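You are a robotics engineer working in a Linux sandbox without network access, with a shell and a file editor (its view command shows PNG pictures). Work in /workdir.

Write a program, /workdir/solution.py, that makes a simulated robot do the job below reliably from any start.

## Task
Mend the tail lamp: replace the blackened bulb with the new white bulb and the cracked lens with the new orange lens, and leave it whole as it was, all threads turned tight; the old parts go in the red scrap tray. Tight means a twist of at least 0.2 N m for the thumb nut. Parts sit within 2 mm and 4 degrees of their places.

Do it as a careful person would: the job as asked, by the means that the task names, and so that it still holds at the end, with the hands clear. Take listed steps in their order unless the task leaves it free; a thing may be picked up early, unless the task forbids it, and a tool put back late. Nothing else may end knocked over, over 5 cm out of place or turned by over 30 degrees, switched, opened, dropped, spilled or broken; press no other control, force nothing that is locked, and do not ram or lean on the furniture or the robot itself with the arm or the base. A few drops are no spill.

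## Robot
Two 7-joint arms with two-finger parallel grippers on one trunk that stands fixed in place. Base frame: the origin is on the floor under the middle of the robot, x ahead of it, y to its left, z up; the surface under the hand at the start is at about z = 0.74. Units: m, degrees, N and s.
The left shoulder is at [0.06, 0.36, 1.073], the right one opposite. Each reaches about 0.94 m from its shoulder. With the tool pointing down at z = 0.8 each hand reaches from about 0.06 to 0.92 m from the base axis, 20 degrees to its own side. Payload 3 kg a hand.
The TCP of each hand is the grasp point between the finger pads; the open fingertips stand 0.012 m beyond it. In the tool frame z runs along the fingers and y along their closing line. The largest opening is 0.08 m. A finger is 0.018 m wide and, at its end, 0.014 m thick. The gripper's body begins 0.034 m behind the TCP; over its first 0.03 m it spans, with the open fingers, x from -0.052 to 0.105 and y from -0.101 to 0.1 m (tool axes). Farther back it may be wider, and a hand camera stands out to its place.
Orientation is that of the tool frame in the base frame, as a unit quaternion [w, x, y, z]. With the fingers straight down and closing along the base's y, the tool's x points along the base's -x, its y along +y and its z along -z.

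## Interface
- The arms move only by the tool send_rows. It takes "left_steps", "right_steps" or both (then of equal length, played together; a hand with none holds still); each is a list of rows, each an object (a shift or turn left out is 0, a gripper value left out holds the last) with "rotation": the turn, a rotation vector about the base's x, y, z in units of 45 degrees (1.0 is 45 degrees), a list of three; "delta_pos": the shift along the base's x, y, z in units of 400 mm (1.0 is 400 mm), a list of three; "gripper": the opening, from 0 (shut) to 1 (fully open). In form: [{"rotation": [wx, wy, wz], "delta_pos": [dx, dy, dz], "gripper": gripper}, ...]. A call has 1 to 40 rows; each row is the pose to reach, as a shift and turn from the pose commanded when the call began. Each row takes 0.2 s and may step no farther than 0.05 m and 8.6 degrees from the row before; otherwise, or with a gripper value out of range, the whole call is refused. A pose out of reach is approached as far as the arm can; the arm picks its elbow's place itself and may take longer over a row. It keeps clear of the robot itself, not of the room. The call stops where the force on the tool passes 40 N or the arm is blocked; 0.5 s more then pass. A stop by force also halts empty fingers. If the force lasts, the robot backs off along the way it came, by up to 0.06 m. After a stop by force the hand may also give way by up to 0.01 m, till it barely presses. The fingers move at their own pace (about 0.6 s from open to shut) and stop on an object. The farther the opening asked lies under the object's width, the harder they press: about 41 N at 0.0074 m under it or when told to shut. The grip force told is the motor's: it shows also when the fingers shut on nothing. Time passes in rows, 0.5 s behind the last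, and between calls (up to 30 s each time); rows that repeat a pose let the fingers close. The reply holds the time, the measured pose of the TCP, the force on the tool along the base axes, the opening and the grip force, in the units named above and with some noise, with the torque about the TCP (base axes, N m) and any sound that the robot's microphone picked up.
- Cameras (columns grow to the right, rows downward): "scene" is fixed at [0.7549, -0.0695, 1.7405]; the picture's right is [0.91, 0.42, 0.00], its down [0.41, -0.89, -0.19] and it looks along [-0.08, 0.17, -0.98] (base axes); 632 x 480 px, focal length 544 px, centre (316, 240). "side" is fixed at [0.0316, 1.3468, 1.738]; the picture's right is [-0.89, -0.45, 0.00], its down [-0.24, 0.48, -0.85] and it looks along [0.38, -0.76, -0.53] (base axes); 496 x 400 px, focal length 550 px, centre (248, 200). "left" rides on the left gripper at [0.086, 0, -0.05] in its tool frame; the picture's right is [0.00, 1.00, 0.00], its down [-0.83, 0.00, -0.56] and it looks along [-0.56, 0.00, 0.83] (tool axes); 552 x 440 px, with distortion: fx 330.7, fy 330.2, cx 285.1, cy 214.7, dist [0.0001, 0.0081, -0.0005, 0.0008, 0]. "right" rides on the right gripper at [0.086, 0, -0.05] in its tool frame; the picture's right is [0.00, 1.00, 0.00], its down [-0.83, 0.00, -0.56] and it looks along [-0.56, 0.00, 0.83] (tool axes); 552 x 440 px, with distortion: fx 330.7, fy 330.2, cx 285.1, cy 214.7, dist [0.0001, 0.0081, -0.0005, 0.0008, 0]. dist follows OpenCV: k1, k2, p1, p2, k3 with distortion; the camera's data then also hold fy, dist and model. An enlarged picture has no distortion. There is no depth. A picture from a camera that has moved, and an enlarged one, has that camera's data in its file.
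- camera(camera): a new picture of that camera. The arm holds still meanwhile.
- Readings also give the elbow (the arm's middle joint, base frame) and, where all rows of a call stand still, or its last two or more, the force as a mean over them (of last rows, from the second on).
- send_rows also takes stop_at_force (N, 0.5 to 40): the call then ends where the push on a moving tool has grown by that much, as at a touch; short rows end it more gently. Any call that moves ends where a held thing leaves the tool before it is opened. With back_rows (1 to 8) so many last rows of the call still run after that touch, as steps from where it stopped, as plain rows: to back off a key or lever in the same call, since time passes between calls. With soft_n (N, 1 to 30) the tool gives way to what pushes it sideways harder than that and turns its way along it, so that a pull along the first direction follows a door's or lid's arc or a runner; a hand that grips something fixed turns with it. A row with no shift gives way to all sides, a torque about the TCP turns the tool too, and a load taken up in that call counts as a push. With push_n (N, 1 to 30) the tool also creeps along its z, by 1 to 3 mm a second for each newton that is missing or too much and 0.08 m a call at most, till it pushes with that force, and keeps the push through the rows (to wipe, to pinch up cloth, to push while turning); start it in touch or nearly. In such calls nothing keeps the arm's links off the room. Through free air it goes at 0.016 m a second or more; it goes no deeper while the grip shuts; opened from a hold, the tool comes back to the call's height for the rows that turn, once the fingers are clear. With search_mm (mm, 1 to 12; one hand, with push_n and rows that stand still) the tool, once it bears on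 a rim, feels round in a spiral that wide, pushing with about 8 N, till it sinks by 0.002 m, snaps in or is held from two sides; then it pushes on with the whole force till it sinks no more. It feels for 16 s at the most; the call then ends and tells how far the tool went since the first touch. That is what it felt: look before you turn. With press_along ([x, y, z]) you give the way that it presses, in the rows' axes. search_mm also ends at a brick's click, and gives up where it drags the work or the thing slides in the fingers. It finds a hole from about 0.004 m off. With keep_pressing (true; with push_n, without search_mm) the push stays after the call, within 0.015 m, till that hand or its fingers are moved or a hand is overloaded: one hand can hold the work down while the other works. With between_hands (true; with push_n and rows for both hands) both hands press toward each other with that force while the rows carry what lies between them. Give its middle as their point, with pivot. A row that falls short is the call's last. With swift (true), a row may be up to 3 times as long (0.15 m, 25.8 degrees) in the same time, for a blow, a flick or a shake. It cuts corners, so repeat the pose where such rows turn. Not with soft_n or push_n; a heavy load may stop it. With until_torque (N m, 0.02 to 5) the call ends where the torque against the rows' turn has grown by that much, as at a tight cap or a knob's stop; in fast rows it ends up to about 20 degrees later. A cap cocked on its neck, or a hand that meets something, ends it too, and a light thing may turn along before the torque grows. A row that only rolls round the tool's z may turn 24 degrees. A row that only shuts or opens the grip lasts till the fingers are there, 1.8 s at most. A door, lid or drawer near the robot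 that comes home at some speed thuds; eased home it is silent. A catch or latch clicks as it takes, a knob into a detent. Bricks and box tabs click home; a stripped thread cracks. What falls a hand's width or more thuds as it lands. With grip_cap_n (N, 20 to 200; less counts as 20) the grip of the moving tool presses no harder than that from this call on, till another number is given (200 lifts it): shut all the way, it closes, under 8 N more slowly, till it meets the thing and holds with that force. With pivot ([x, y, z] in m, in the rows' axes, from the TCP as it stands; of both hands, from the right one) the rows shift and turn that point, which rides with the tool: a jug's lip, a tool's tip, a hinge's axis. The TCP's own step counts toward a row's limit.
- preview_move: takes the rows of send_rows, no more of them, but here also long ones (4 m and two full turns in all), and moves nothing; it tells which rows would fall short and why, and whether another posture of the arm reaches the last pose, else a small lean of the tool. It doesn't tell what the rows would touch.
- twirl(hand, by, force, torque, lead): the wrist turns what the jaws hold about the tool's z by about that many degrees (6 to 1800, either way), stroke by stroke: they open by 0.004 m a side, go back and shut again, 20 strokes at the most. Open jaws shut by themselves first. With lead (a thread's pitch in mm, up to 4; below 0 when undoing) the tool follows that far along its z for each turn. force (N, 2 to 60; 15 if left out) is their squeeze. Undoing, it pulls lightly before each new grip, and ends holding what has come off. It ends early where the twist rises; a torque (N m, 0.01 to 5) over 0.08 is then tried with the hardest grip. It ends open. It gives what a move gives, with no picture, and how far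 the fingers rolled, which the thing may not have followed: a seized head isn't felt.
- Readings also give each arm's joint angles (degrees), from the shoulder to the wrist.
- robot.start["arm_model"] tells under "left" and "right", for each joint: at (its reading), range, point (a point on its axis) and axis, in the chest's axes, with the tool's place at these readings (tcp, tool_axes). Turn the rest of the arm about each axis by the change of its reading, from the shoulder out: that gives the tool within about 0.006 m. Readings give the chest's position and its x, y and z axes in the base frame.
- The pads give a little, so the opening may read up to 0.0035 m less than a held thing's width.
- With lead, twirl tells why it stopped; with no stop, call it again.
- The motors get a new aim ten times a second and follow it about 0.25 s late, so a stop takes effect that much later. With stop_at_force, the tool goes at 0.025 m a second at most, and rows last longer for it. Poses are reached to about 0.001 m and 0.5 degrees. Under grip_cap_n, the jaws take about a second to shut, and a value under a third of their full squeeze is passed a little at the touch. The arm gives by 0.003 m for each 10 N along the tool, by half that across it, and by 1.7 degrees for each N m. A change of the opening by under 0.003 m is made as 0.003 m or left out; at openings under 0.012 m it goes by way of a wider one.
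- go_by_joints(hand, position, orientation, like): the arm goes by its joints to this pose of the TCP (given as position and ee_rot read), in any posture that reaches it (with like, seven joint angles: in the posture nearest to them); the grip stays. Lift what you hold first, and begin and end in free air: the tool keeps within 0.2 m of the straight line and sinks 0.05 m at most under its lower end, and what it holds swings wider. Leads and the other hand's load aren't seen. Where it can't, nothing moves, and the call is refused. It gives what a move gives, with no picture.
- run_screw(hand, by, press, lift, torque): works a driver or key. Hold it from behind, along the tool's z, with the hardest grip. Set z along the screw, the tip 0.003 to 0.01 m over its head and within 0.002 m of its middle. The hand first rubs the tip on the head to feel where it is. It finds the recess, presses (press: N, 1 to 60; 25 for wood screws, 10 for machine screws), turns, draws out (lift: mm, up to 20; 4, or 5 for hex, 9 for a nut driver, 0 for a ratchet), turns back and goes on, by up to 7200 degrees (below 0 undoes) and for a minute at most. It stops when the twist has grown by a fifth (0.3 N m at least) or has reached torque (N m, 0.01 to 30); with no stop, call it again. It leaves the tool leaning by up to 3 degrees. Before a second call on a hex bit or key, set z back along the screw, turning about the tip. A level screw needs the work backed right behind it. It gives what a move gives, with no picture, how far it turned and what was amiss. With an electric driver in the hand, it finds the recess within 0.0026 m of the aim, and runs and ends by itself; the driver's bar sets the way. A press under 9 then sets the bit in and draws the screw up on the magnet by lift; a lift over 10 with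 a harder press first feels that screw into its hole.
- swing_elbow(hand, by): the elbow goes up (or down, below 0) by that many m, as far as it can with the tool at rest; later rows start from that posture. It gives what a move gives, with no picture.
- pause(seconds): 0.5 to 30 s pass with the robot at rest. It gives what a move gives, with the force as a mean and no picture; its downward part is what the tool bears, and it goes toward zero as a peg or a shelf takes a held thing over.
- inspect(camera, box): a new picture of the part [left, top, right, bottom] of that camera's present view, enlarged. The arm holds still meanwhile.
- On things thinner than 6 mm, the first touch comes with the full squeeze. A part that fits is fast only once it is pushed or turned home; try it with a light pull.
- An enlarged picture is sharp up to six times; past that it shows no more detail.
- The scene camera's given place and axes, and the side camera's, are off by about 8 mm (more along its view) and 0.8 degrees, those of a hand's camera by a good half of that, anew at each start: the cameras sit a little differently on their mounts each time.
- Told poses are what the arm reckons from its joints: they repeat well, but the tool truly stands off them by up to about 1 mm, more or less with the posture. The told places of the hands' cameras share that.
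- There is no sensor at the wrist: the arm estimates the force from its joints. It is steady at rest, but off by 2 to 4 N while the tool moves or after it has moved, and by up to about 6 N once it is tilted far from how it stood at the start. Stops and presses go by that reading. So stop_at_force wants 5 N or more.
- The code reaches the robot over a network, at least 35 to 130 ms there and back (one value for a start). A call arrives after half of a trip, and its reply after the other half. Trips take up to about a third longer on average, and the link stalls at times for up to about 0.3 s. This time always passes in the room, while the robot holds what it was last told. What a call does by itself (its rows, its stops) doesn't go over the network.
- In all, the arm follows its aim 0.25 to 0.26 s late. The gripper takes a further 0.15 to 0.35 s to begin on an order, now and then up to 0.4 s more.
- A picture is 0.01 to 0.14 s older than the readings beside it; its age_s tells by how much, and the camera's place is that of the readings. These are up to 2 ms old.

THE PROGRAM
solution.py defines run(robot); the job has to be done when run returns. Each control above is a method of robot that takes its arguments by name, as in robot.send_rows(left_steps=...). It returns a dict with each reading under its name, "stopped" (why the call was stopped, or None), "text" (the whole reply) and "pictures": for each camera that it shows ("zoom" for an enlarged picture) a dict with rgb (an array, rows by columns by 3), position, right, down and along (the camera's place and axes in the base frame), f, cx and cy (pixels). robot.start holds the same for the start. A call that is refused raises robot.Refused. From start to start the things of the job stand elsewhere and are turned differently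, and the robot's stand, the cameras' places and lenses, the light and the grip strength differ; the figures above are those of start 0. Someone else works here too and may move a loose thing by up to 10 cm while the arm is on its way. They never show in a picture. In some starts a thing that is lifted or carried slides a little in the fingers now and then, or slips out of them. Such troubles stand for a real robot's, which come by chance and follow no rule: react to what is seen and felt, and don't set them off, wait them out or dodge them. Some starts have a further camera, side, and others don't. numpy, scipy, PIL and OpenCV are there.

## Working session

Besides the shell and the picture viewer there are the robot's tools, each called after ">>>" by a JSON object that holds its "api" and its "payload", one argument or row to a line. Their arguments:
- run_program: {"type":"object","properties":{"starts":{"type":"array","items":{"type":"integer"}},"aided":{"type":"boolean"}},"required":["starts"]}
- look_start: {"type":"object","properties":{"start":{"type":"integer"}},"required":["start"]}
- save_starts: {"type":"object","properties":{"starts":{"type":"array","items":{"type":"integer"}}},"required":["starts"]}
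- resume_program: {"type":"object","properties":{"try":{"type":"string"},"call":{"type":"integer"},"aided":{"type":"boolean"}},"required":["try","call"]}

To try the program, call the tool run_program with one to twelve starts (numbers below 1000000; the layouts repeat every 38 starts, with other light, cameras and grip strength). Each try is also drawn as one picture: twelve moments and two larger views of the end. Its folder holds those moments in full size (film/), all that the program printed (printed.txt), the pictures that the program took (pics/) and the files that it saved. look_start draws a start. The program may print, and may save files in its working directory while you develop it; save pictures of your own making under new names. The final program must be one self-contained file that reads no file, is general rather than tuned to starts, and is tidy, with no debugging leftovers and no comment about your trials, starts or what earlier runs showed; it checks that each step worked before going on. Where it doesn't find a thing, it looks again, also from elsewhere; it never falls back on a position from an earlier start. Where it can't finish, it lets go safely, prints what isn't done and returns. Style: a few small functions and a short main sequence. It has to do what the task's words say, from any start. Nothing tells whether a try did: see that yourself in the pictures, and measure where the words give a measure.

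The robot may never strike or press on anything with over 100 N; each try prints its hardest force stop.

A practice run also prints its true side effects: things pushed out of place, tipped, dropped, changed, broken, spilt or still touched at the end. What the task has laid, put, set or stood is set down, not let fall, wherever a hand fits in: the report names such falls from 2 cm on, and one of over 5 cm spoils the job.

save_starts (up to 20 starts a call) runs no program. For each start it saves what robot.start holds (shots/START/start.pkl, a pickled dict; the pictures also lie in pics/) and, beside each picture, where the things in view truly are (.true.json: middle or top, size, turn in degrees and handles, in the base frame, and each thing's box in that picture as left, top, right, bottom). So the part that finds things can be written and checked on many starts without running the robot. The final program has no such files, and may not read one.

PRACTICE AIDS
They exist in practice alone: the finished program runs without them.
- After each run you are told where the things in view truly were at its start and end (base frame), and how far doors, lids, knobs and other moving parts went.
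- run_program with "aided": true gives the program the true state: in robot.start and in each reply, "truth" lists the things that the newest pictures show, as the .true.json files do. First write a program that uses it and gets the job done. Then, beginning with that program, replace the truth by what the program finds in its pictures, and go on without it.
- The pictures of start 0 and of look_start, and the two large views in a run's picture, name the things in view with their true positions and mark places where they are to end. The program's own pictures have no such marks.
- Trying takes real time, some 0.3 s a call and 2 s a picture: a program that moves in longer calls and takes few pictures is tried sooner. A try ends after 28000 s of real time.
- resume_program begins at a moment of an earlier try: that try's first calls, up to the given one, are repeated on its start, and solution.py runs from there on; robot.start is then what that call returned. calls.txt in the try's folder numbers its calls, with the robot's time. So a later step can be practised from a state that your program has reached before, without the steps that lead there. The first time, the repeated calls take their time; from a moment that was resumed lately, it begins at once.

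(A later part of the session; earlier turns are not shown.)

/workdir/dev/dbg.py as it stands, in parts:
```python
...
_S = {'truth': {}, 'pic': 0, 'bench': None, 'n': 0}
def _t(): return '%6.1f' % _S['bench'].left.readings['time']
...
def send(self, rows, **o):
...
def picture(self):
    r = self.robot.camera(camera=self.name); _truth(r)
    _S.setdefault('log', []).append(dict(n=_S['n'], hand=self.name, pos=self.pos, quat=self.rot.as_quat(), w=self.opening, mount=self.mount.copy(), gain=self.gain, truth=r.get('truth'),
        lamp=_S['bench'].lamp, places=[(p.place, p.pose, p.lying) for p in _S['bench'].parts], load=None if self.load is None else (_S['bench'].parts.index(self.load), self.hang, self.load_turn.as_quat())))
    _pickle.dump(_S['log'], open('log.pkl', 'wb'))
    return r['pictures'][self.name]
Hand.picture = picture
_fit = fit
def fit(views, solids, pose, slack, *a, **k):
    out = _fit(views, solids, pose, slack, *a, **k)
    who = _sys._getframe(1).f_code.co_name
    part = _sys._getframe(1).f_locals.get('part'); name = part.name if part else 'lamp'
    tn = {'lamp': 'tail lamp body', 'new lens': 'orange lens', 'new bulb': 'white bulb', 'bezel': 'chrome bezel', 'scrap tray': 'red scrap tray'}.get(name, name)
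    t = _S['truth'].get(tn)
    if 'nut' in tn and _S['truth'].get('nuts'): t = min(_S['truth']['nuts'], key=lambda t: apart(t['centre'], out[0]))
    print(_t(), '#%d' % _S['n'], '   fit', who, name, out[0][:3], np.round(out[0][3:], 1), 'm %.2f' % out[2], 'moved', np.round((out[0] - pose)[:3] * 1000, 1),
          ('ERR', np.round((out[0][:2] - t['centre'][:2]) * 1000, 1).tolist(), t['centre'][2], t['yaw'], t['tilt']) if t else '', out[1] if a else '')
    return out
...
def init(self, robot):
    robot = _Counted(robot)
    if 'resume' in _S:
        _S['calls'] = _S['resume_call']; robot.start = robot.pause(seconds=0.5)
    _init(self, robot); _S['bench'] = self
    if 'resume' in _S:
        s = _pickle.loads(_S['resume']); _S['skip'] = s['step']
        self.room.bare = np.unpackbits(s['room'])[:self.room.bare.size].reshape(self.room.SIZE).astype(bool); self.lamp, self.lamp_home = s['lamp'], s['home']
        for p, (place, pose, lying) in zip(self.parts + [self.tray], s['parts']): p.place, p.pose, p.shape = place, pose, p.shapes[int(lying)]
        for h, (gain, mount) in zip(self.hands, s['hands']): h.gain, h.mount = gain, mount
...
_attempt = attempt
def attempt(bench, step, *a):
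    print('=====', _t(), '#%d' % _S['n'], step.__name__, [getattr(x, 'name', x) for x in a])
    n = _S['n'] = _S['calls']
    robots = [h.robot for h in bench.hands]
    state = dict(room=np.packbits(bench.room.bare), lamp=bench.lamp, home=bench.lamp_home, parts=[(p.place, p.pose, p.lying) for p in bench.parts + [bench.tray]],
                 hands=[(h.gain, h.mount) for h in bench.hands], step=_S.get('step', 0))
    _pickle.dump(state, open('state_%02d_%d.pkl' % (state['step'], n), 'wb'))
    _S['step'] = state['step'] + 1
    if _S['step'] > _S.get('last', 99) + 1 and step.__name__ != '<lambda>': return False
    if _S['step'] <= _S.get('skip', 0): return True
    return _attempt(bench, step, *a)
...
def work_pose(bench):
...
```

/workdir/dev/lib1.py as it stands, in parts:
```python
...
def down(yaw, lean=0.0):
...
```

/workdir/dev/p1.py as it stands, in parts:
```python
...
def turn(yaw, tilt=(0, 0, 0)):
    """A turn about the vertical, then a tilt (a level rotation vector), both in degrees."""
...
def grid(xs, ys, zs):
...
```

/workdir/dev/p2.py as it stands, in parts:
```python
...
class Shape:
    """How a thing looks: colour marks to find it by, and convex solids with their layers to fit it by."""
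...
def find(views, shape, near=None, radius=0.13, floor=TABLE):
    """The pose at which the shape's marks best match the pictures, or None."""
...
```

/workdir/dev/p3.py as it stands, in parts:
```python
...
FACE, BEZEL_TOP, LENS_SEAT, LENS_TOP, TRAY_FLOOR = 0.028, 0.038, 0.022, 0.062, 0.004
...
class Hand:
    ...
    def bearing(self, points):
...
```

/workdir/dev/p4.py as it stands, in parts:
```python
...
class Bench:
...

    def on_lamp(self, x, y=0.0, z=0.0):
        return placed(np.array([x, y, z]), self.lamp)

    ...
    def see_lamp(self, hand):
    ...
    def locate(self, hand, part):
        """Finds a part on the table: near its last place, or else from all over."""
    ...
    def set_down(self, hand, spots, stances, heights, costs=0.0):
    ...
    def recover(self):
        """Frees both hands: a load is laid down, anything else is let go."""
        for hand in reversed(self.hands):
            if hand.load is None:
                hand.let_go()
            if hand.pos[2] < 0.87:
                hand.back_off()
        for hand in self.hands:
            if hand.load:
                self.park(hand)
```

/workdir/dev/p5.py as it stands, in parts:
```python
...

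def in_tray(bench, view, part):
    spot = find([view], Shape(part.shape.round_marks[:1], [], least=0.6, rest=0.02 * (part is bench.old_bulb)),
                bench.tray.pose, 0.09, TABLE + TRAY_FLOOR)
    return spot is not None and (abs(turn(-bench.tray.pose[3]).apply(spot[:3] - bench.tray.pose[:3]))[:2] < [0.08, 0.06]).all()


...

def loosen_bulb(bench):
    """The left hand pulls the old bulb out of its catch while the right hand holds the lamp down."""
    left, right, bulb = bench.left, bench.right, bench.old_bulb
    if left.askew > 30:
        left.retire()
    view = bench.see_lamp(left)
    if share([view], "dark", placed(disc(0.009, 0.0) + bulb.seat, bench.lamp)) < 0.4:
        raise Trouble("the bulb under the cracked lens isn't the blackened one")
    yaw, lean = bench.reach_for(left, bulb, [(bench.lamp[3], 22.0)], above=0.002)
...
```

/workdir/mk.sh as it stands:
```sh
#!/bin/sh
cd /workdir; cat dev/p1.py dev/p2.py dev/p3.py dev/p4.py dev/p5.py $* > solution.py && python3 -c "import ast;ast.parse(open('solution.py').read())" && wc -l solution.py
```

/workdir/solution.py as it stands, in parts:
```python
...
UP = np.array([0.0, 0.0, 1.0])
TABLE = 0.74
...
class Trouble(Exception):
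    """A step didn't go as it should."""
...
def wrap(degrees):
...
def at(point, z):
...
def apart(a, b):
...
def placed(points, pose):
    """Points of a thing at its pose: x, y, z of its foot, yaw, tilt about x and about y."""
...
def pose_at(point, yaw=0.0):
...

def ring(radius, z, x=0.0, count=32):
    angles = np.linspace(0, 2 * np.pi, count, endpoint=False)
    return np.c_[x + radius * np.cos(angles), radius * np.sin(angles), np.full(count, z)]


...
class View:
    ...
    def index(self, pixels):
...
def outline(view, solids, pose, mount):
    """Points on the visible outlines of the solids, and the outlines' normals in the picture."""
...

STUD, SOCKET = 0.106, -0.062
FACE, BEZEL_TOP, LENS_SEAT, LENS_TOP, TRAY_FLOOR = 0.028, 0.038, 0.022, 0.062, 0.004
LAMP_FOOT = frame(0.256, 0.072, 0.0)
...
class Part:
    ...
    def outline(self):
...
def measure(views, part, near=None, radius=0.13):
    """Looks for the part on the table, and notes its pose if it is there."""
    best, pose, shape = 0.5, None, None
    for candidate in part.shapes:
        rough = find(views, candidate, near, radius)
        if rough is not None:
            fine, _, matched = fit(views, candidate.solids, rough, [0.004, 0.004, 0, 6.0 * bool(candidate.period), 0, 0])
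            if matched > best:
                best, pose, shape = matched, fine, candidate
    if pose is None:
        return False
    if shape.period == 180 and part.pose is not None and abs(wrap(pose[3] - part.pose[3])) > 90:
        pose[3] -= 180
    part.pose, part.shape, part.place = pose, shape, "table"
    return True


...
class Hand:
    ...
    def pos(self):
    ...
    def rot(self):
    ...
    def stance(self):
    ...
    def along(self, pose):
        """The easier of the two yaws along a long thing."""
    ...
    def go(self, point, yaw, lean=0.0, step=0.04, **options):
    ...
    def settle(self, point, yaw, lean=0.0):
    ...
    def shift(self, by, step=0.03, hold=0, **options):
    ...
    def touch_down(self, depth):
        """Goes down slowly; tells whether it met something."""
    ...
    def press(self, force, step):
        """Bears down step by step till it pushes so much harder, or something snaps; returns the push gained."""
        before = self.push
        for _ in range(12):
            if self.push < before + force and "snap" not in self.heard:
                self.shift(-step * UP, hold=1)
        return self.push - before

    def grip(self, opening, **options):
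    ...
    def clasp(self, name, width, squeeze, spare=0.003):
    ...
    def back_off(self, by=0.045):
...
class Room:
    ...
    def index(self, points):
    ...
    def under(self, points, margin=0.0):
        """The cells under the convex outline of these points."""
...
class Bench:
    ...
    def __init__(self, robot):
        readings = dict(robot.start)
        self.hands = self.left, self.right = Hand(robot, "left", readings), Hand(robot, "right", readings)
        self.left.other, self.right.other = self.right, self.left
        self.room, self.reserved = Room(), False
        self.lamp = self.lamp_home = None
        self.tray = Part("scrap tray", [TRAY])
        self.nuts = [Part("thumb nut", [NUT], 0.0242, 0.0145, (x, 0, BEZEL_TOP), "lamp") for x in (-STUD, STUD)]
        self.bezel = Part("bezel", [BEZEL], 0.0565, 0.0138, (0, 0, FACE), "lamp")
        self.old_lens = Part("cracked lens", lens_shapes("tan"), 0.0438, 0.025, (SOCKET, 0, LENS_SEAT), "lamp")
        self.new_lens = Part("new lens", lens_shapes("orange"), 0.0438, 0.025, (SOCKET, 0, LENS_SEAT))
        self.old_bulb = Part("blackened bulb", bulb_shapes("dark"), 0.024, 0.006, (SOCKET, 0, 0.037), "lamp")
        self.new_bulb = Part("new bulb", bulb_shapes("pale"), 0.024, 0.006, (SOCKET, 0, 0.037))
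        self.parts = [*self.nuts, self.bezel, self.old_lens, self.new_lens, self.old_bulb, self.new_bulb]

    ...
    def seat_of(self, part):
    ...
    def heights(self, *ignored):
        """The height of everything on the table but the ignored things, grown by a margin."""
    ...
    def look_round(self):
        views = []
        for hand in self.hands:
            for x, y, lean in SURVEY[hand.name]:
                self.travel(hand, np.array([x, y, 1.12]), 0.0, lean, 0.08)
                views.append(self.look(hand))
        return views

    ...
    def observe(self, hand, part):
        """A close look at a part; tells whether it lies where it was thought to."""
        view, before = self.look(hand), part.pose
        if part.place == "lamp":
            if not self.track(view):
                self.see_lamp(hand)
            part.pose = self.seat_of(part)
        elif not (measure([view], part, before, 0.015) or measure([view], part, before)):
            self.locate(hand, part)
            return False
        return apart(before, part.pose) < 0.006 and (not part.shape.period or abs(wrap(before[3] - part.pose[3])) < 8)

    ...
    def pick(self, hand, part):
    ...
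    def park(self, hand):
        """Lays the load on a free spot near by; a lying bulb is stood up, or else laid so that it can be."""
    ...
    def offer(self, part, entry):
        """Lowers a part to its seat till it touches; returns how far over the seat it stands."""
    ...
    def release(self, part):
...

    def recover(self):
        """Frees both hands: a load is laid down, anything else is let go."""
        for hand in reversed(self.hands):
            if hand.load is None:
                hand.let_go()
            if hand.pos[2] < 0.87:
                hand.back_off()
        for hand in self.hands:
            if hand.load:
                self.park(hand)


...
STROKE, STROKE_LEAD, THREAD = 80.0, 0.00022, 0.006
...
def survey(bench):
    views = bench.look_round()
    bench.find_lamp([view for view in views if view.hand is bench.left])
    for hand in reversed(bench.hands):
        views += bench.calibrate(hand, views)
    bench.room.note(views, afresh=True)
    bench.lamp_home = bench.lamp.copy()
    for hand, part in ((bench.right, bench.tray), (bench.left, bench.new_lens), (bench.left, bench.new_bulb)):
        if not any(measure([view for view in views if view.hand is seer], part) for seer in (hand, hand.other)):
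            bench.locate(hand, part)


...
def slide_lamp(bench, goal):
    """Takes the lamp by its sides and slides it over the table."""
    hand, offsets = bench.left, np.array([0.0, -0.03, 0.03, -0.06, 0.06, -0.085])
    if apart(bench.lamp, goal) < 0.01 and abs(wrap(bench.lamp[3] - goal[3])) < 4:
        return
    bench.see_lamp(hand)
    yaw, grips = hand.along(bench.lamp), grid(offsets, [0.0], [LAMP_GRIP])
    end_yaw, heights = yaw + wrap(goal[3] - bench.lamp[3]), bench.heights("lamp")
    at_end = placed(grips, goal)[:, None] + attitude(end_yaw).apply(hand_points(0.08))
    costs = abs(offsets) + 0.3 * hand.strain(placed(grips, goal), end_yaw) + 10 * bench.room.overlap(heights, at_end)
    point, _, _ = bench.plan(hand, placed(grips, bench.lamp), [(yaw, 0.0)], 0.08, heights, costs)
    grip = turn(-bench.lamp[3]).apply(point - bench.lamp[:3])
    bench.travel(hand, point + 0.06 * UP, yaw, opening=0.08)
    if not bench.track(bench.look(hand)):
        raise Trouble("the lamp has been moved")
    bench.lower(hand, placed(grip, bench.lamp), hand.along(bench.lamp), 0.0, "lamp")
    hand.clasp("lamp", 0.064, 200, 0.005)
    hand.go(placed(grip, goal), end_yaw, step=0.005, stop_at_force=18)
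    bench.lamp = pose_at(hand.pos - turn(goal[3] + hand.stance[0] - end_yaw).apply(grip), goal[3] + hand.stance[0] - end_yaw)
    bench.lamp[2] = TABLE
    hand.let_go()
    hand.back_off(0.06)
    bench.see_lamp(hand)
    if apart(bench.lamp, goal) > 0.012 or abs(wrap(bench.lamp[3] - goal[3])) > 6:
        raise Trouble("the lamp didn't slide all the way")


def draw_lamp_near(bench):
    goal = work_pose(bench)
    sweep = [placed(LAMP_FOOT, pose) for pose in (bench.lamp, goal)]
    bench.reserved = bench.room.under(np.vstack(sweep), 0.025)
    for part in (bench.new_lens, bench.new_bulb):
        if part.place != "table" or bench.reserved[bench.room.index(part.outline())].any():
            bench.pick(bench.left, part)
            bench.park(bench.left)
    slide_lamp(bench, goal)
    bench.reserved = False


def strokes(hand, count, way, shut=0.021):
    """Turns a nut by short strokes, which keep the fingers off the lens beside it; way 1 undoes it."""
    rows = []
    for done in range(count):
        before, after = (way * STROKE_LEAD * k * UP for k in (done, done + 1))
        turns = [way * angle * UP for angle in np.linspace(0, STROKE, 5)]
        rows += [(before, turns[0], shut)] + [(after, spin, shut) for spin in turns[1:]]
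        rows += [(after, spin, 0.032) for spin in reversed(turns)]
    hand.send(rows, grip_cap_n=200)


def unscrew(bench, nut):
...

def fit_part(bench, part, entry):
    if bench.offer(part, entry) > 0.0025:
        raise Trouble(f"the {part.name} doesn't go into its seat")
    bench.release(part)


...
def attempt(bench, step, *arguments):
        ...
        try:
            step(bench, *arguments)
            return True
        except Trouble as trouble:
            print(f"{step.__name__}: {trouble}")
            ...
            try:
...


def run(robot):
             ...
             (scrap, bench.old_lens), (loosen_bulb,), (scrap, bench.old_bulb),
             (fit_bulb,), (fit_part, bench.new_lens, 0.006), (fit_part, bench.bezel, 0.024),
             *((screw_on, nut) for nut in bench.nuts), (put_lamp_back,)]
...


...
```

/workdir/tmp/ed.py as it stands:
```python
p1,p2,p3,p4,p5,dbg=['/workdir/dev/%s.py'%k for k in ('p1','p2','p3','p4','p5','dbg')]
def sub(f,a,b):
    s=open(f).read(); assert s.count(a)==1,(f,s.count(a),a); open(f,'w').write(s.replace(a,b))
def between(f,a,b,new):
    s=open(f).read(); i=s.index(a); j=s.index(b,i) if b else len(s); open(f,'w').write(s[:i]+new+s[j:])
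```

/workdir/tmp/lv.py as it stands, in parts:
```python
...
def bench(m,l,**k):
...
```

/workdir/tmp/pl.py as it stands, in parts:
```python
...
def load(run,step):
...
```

View /workdir/tmp/m.png

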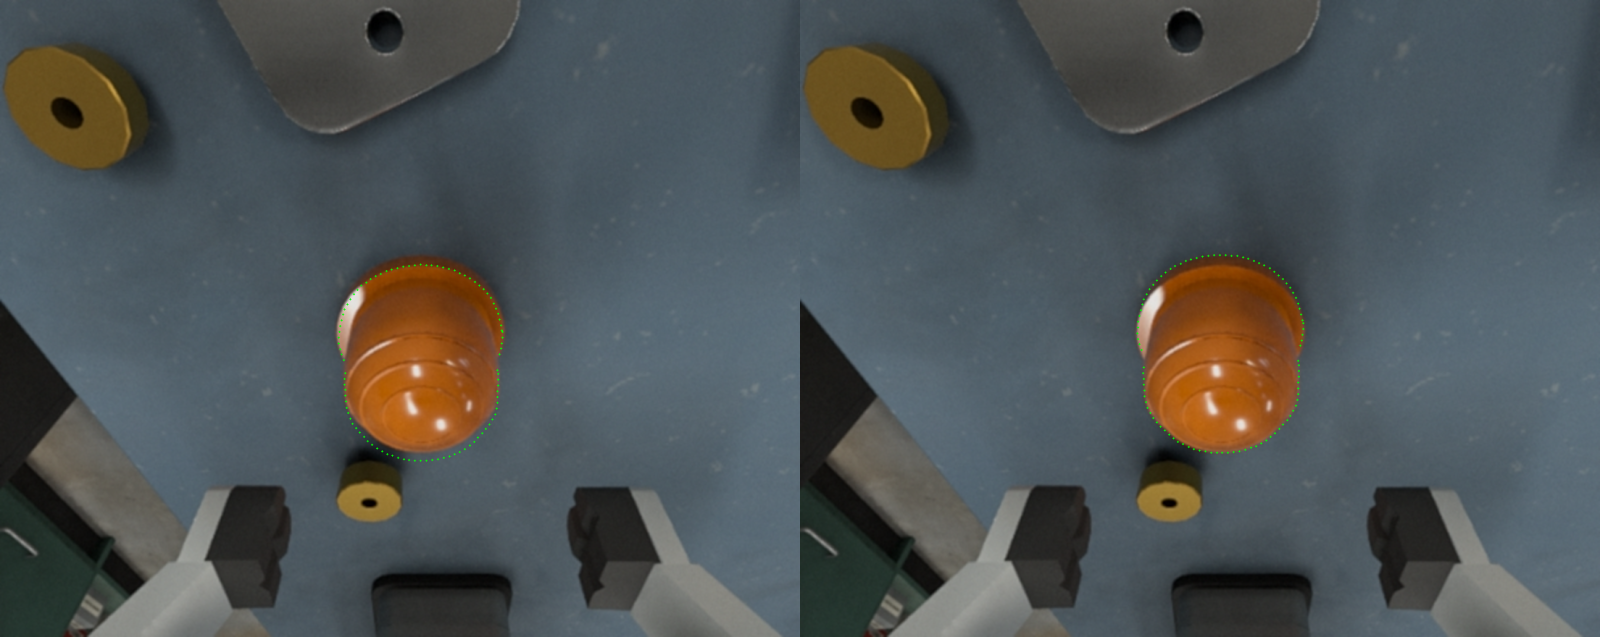

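```bash
cd /workdir && python3 - <<'EOF'
exec(open('/workdir/tmp/ed.py').read())
open(p2,'a').write('''

def best_fit(views, solids, pose, slack):
    """Fits from the pose, and from beside it if that doesn't match well; returns the best pose and its match."""
    best = pose, 0.0
    for offset in ([0, 0], [1, 0], [0, 1], [-1, 0], [0, -1]):
        if best[1] < 0.8:
            fine, _, matched = fit(views, solids, pose + np.r_[offset, np.zeros(4)] * 0.004, slack)
            best = (fine, matched) if matched > best[1] + 0.03 else best
    return best
''')
sub(p3,"fine, _, matched = fit(views, candidate.solids, rough, [0.004, 0.004, 0, 6.0 * bool(candidate.period), 0, 0])",
       "fine, matched = best_fit(views, candidate.solids, rough, [0.004, 0.004, 0, 6 * bool(candidate.period), 0, 0])")
sub(p3,"        for _ in range(12):\n            if self.push < before","        for _ in range(14):\n            if self.push < before")
sub(p4,"self.lamp = self.lamp_home = None","self.lamp = self.lamp_home = self.work_place = None")
sub(p4,'''    def recover(self):''','''    def feel_seated(self, part):
        """Touches the top of a part in the lamp, to be sure that it is there and all the way down."""
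        hand, seat = self.left, self.seat_of(part)
        top = at(seat, placed(part.shape.points, seat)[:, 2].max() + FINGERTIP)
        hand.grip(0.0, grip_cap_n=20)
        hand.settle(at(top, hand.pos[2]), hand.along(self.lamp))
        hand.go(top + 0.016 * UP, hand.along(self.lamp))
        hand.touch_down(0.024)
        over = hand.pos[2] - top[2]
        hand.shift(0.03 * UP)
        if over < -0.005:
            part.place, part.pose = "lost", pose_at(at(seat, TABLE))
        if not -0.005 < over < 0.0022:
            raise Trouble(f"the {part.name} doesn't sit in its place")

    def recover(self):''')
sub(p3,"STUD, SOCKET = 0.106, -0.062\n","STUD, SOCKET, FINGERTIP = 0.106, -0.062, 0.012\n")
between(p5,"def draw_lamp_near(bench):","def strokes(",'''def swept(bench, goal, margin):
    return bench.room.under(np.vstack([placed(LAMP_FOOT, pose) for pose in (bench.lamp, goal)]), margin)


def draw_lamp_near(bench):
    goal = work_pose(bench)
    if not in_place(bench.lamp, goal):
        bench.lamp_home = bench.lamp.copy() if bench.lamp_home is None else bench.lamp_home
        bench.reserved = swept(bench, goal, 0.025)
        for part in (bench.new_lens, bench.new_bulb):
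            if part.place == "lost" or part.place == "table" and bench.reserved[bench.room.index(part.outline())].any():
                bench.pick(bench.left, part)
                bench.park(bench.left)
        slide_lamp(bench, goal)
    bench.reserved, bench.work_place = False, bench.lamp.copy()


''')
sub(p5,"    bench.lamp_home = bench.lamp.copy()\n    for hand","    for hand")
sub(p5,'''    if apart(bench.lamp, goal) < 0.01 and abs(wrap(bench.lamp[3] - goal[3])) < 4:
        return
''','')
sub(p5,"    if apart(bench.lamp, goal) > 0.012 or abs(wrap(bench.lamp[3] - goal[3])) > 6:\n","    if not in_place(bench.lamp, goal):\n")
sub(p1,"def ring(radius","def in_place(pose, goal, distance=0.012, angle=6):\n    return apart(pose, goal) < distance and abs(wrap(pose[3] - goal[3])) < angle\n\n\ndef ring(radius")
sub(p4,"return apart(before, part.pose) < 0.006 and (not part.shape.period or abs(wrap(before[3] - part.pose[3])) < 8)","return in_place(part.pose, before, 0.006, 8 if part.shape.period else 360)")
between(p5,"def fit_part(","def attempt(",'''def fit_lens(bench):
    if bench.offer(bench.new_lens, 0.006) > 0.0025:
        raise Trouble("the new lens doesn't go into its seat")
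    bench.release(bench.new_lens)
    bench.feel_seated(bench.new_lens)


def fit_bezel(bench):
    if bench.offer(bench.bezel, 0.024) > 0.0025:
        raise Trouble("the bezel doesn't go down over the studs")
    bench.release(bench.bezel)


def tighten(hand, point, yaw):
    """One slow stroke with the hardest grip; tells whether the twist rose at once."""
    hand.settle(point, yaw + STROKE / 2)
    hand.clasp("thumb nut", 0.0242, 200)
    rows = [(np.zeros(3), -angle * UP, None) for angle in np.linspace(5, STROKE, 16)]
    stopped = hand.send(rows, until_torque=0.36)["stopped"]
    turned = wrap(yaw + STROKE / 2 - hand.stance[0])
    hand.grip(0.032)
    return "torque" in (stopped or "") and turned < 30


def screw_on(bench, nut):
    hand = bench.left
    unscrew(bench, nut)
    if bench.offer(nut, 0.014) > THREAD + 0.003:
        raise Trouble("the thumb nut doesn't find its stud")
    nut.place, hand.load = "lamp", None
    point, yaw = at(hand.pos, TABLE + BEZEL_TOP + nut.grip), hand.along(bench.lamp)
    hand.grip(0.032)
    hand.settle(point + THREAD * UP, yaw + STROKE / 2)
    for _ in range(6):
        strokes(hand, 4, -1)
    tight = any(tighten(hand, point, yaw) and tighten(hand, point, yaw) for _ in range(16))
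    hand.settle(point, yaw)
    hand.back_off()
    bench.feel_seated(nut)
    if not tight:
        raise Trouble("the thumb nut doesn't get tight")


def put_lamp_back(bench):
    bench.work_place, home = None, bench.lamp_home
    if home is not None and not bench.heights("lamp")[swept(bench, home, 0.0) & bench.room.under(bench.tray.outline())].any():
        slide_lamp(bench, home)


''')
sub(p5,'''        try:
            step(bench, *arguments)
''','''        try:
            if bench.work_place is not None and not in_place(bench.lamp, bench.work_place, 0.03, 12):
                draw_lamp_near(bench)
            step(bench, *arguments)
''')
sub(p5,"(fit_bulb,), (fit_part, bench.new_lens, 0.006), (fit_part, bench.bezel, 0.024),","(fit_bulb,), (fit_lens,), (fit_bezel,),")
sub(p5,'''    if home is not None and not bench.heights("lamp")[swept(bench, home, 0.0) & bench.room.under(bench.tray.outline())].any():
''','''    if home is not None and not (swept(bench, home, -0.0) & bench.room.under(bench.tray.outline())).any():
'''.replace("-0.0","0.0"))
# logging
sub(dbg,'''    who = _sys._getframe(1).f_code.co_name
    part = _sys._getframe(1).f_locals.get('part'); name''','''    fr = _sys._getframe(1)
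    if fr.f_code.co_name == 'best_fit': return out
    return _note(fr, pose, out, a)
_best = best_fit
def best_fit(views, solids, pose, slack):
    out = _best(views, solids, pose, slack); _note(_sys._getframe(1), pose, (out[0], None, out[1]), ()); return out
_TN = {'lamp': 'tail lamp body', 'new lens': 'orange lens', 'new bulb': 'white bulb', 'bezel': 'chrome bezel', 'scrap tray': 'red scrap tray'}
def _note(fr, pose, out, a):
    who = fr.f_code.co_name
    part = fr.f_locals.get('part'); name''')
sub(dbg,'''    _pickle.dump(_S['log'], open('log.pkl', 'wb'))
''','''    _pickle.dump(_S['log'], open('log.pkl', 'wb'))
    if self.load is not None:
        ts = [t for t in r.get('truth') or [] if t['name'] == _TN.get(self.load.name, self.load.name) and 'centre' in t]
        if ts:
            t = min(ts, key=lambda t: np.linalg.norm(t['centre'] - self.pos))
            print(_t(), '   held', self.load.name, 'true offset', np.round(1000 * self.rot.inv().apply(t['centre'] - self.pos), 1), 'hang', np.round(self.hang * 1000, 1), 'yaw', t['yaw'], round(self.stance[0]), 'tilt', t['tilt'])
''')
sub(dbg,"self.lamp, self.lamp_home = s['lamp'], s['home']","self.lamp, self.lamp_home = s['lamp'], s['home']; self.work_place = s['lamp'].copy() if s['step'] > 1 else None")
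EOF
./mk.sh dev/dbg.py; python3 -m pyflakes solution.py 2>/dev/null | head
```

```text
1329 solution.py
```

```bash
cd /workdir && python3 - <<'EOF'
exec(open('/workdir/tmp/ed.py').read())
between(p5,"def in_tray(","def loosen_bulb(",'''def in_tray(bench, hand, part):
    """Looks into the tray for the part, and notes where it lies there."""
    tray, looks = bench.tray, Shape(part.shape.round_marks[:1], [], least=0.6, rest=0.02 * (part is bench.old_bulb))
    spot = find([bench.locate(hand, tray)], looks, tray.pose, 0.09, TABLE + TRAY_FLOOR)
    if spot is None or (abs(turn(-tray.pose[3]).apply(spot[:3] - tray.pose[:3]))[:2] > [0.08, 0.06]).any():
        return False
    part.place, part.pose = "tray", spot
    return True


def scrap(bench, part):
    tray, hand = bench.tray, bench.nearer_hand(bench.tray.pose)
    if part.place in ("lost", "tray") and in_tray(bench, hand, part):
        return
    bench.locate(hand, tray)
    if part.place == "lamp":
        bench.see_lamp(hand)
    elif apart(part.pose, hand.shoulder) > 0.8:
        bench.pick(hand.other, part)
        bench.park(hand.other)
    bench.pick(hand, part)
    offsets = grid(np.linspace(-0.045, 0.045, 13), np.linspace(-0.024, 0.024, 7), [TRAY_FLOOR])
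    out, lean = hand.bearing(tray.pose), hand.load_stance[1]
    stances = [(tray.pose[3] + angle, lean) for angle in (0, 180, 90, -90)] + [(out, 10), (out, 18)]
    bench.set_down(hand, placed(offsets, tray.pose), stances, bench.heights(), abs(abs(offsets[:, 0]) - 0.035))
    if not in_tray(bench, hand, part):
        part.place = "lost"
        raise Trouble(f"the {part.name} isn't in the tray")


''')
sub(p4,'''    def on_lamp(self''','''    def nearer_hand(self, point):
        return self.right if apart(point, self.right.shoulder) < apart(point, self.left.shoulder) + 0.05 else self.left

    def on_lamp(self''')
sub(p4,'''        """Frees both hands: a load is laid down, anything else is let go."""''','''        """Frees both hands (a load is laid down, anything else is let go) and looks for what has fallen."""''')
sub(p4,'''            if hand.load:
                self.park(hand)''','''            if hand.load:
                self.park(hand)
        for part in self.parts:
            if part.place == "lost":
                with suppress(Trouble):
                    self.locate(self.nearer_hand(part.pose), part)''')
EOF
./mk.sh dev/dbg.py
```

```text
1339 solution.py
```

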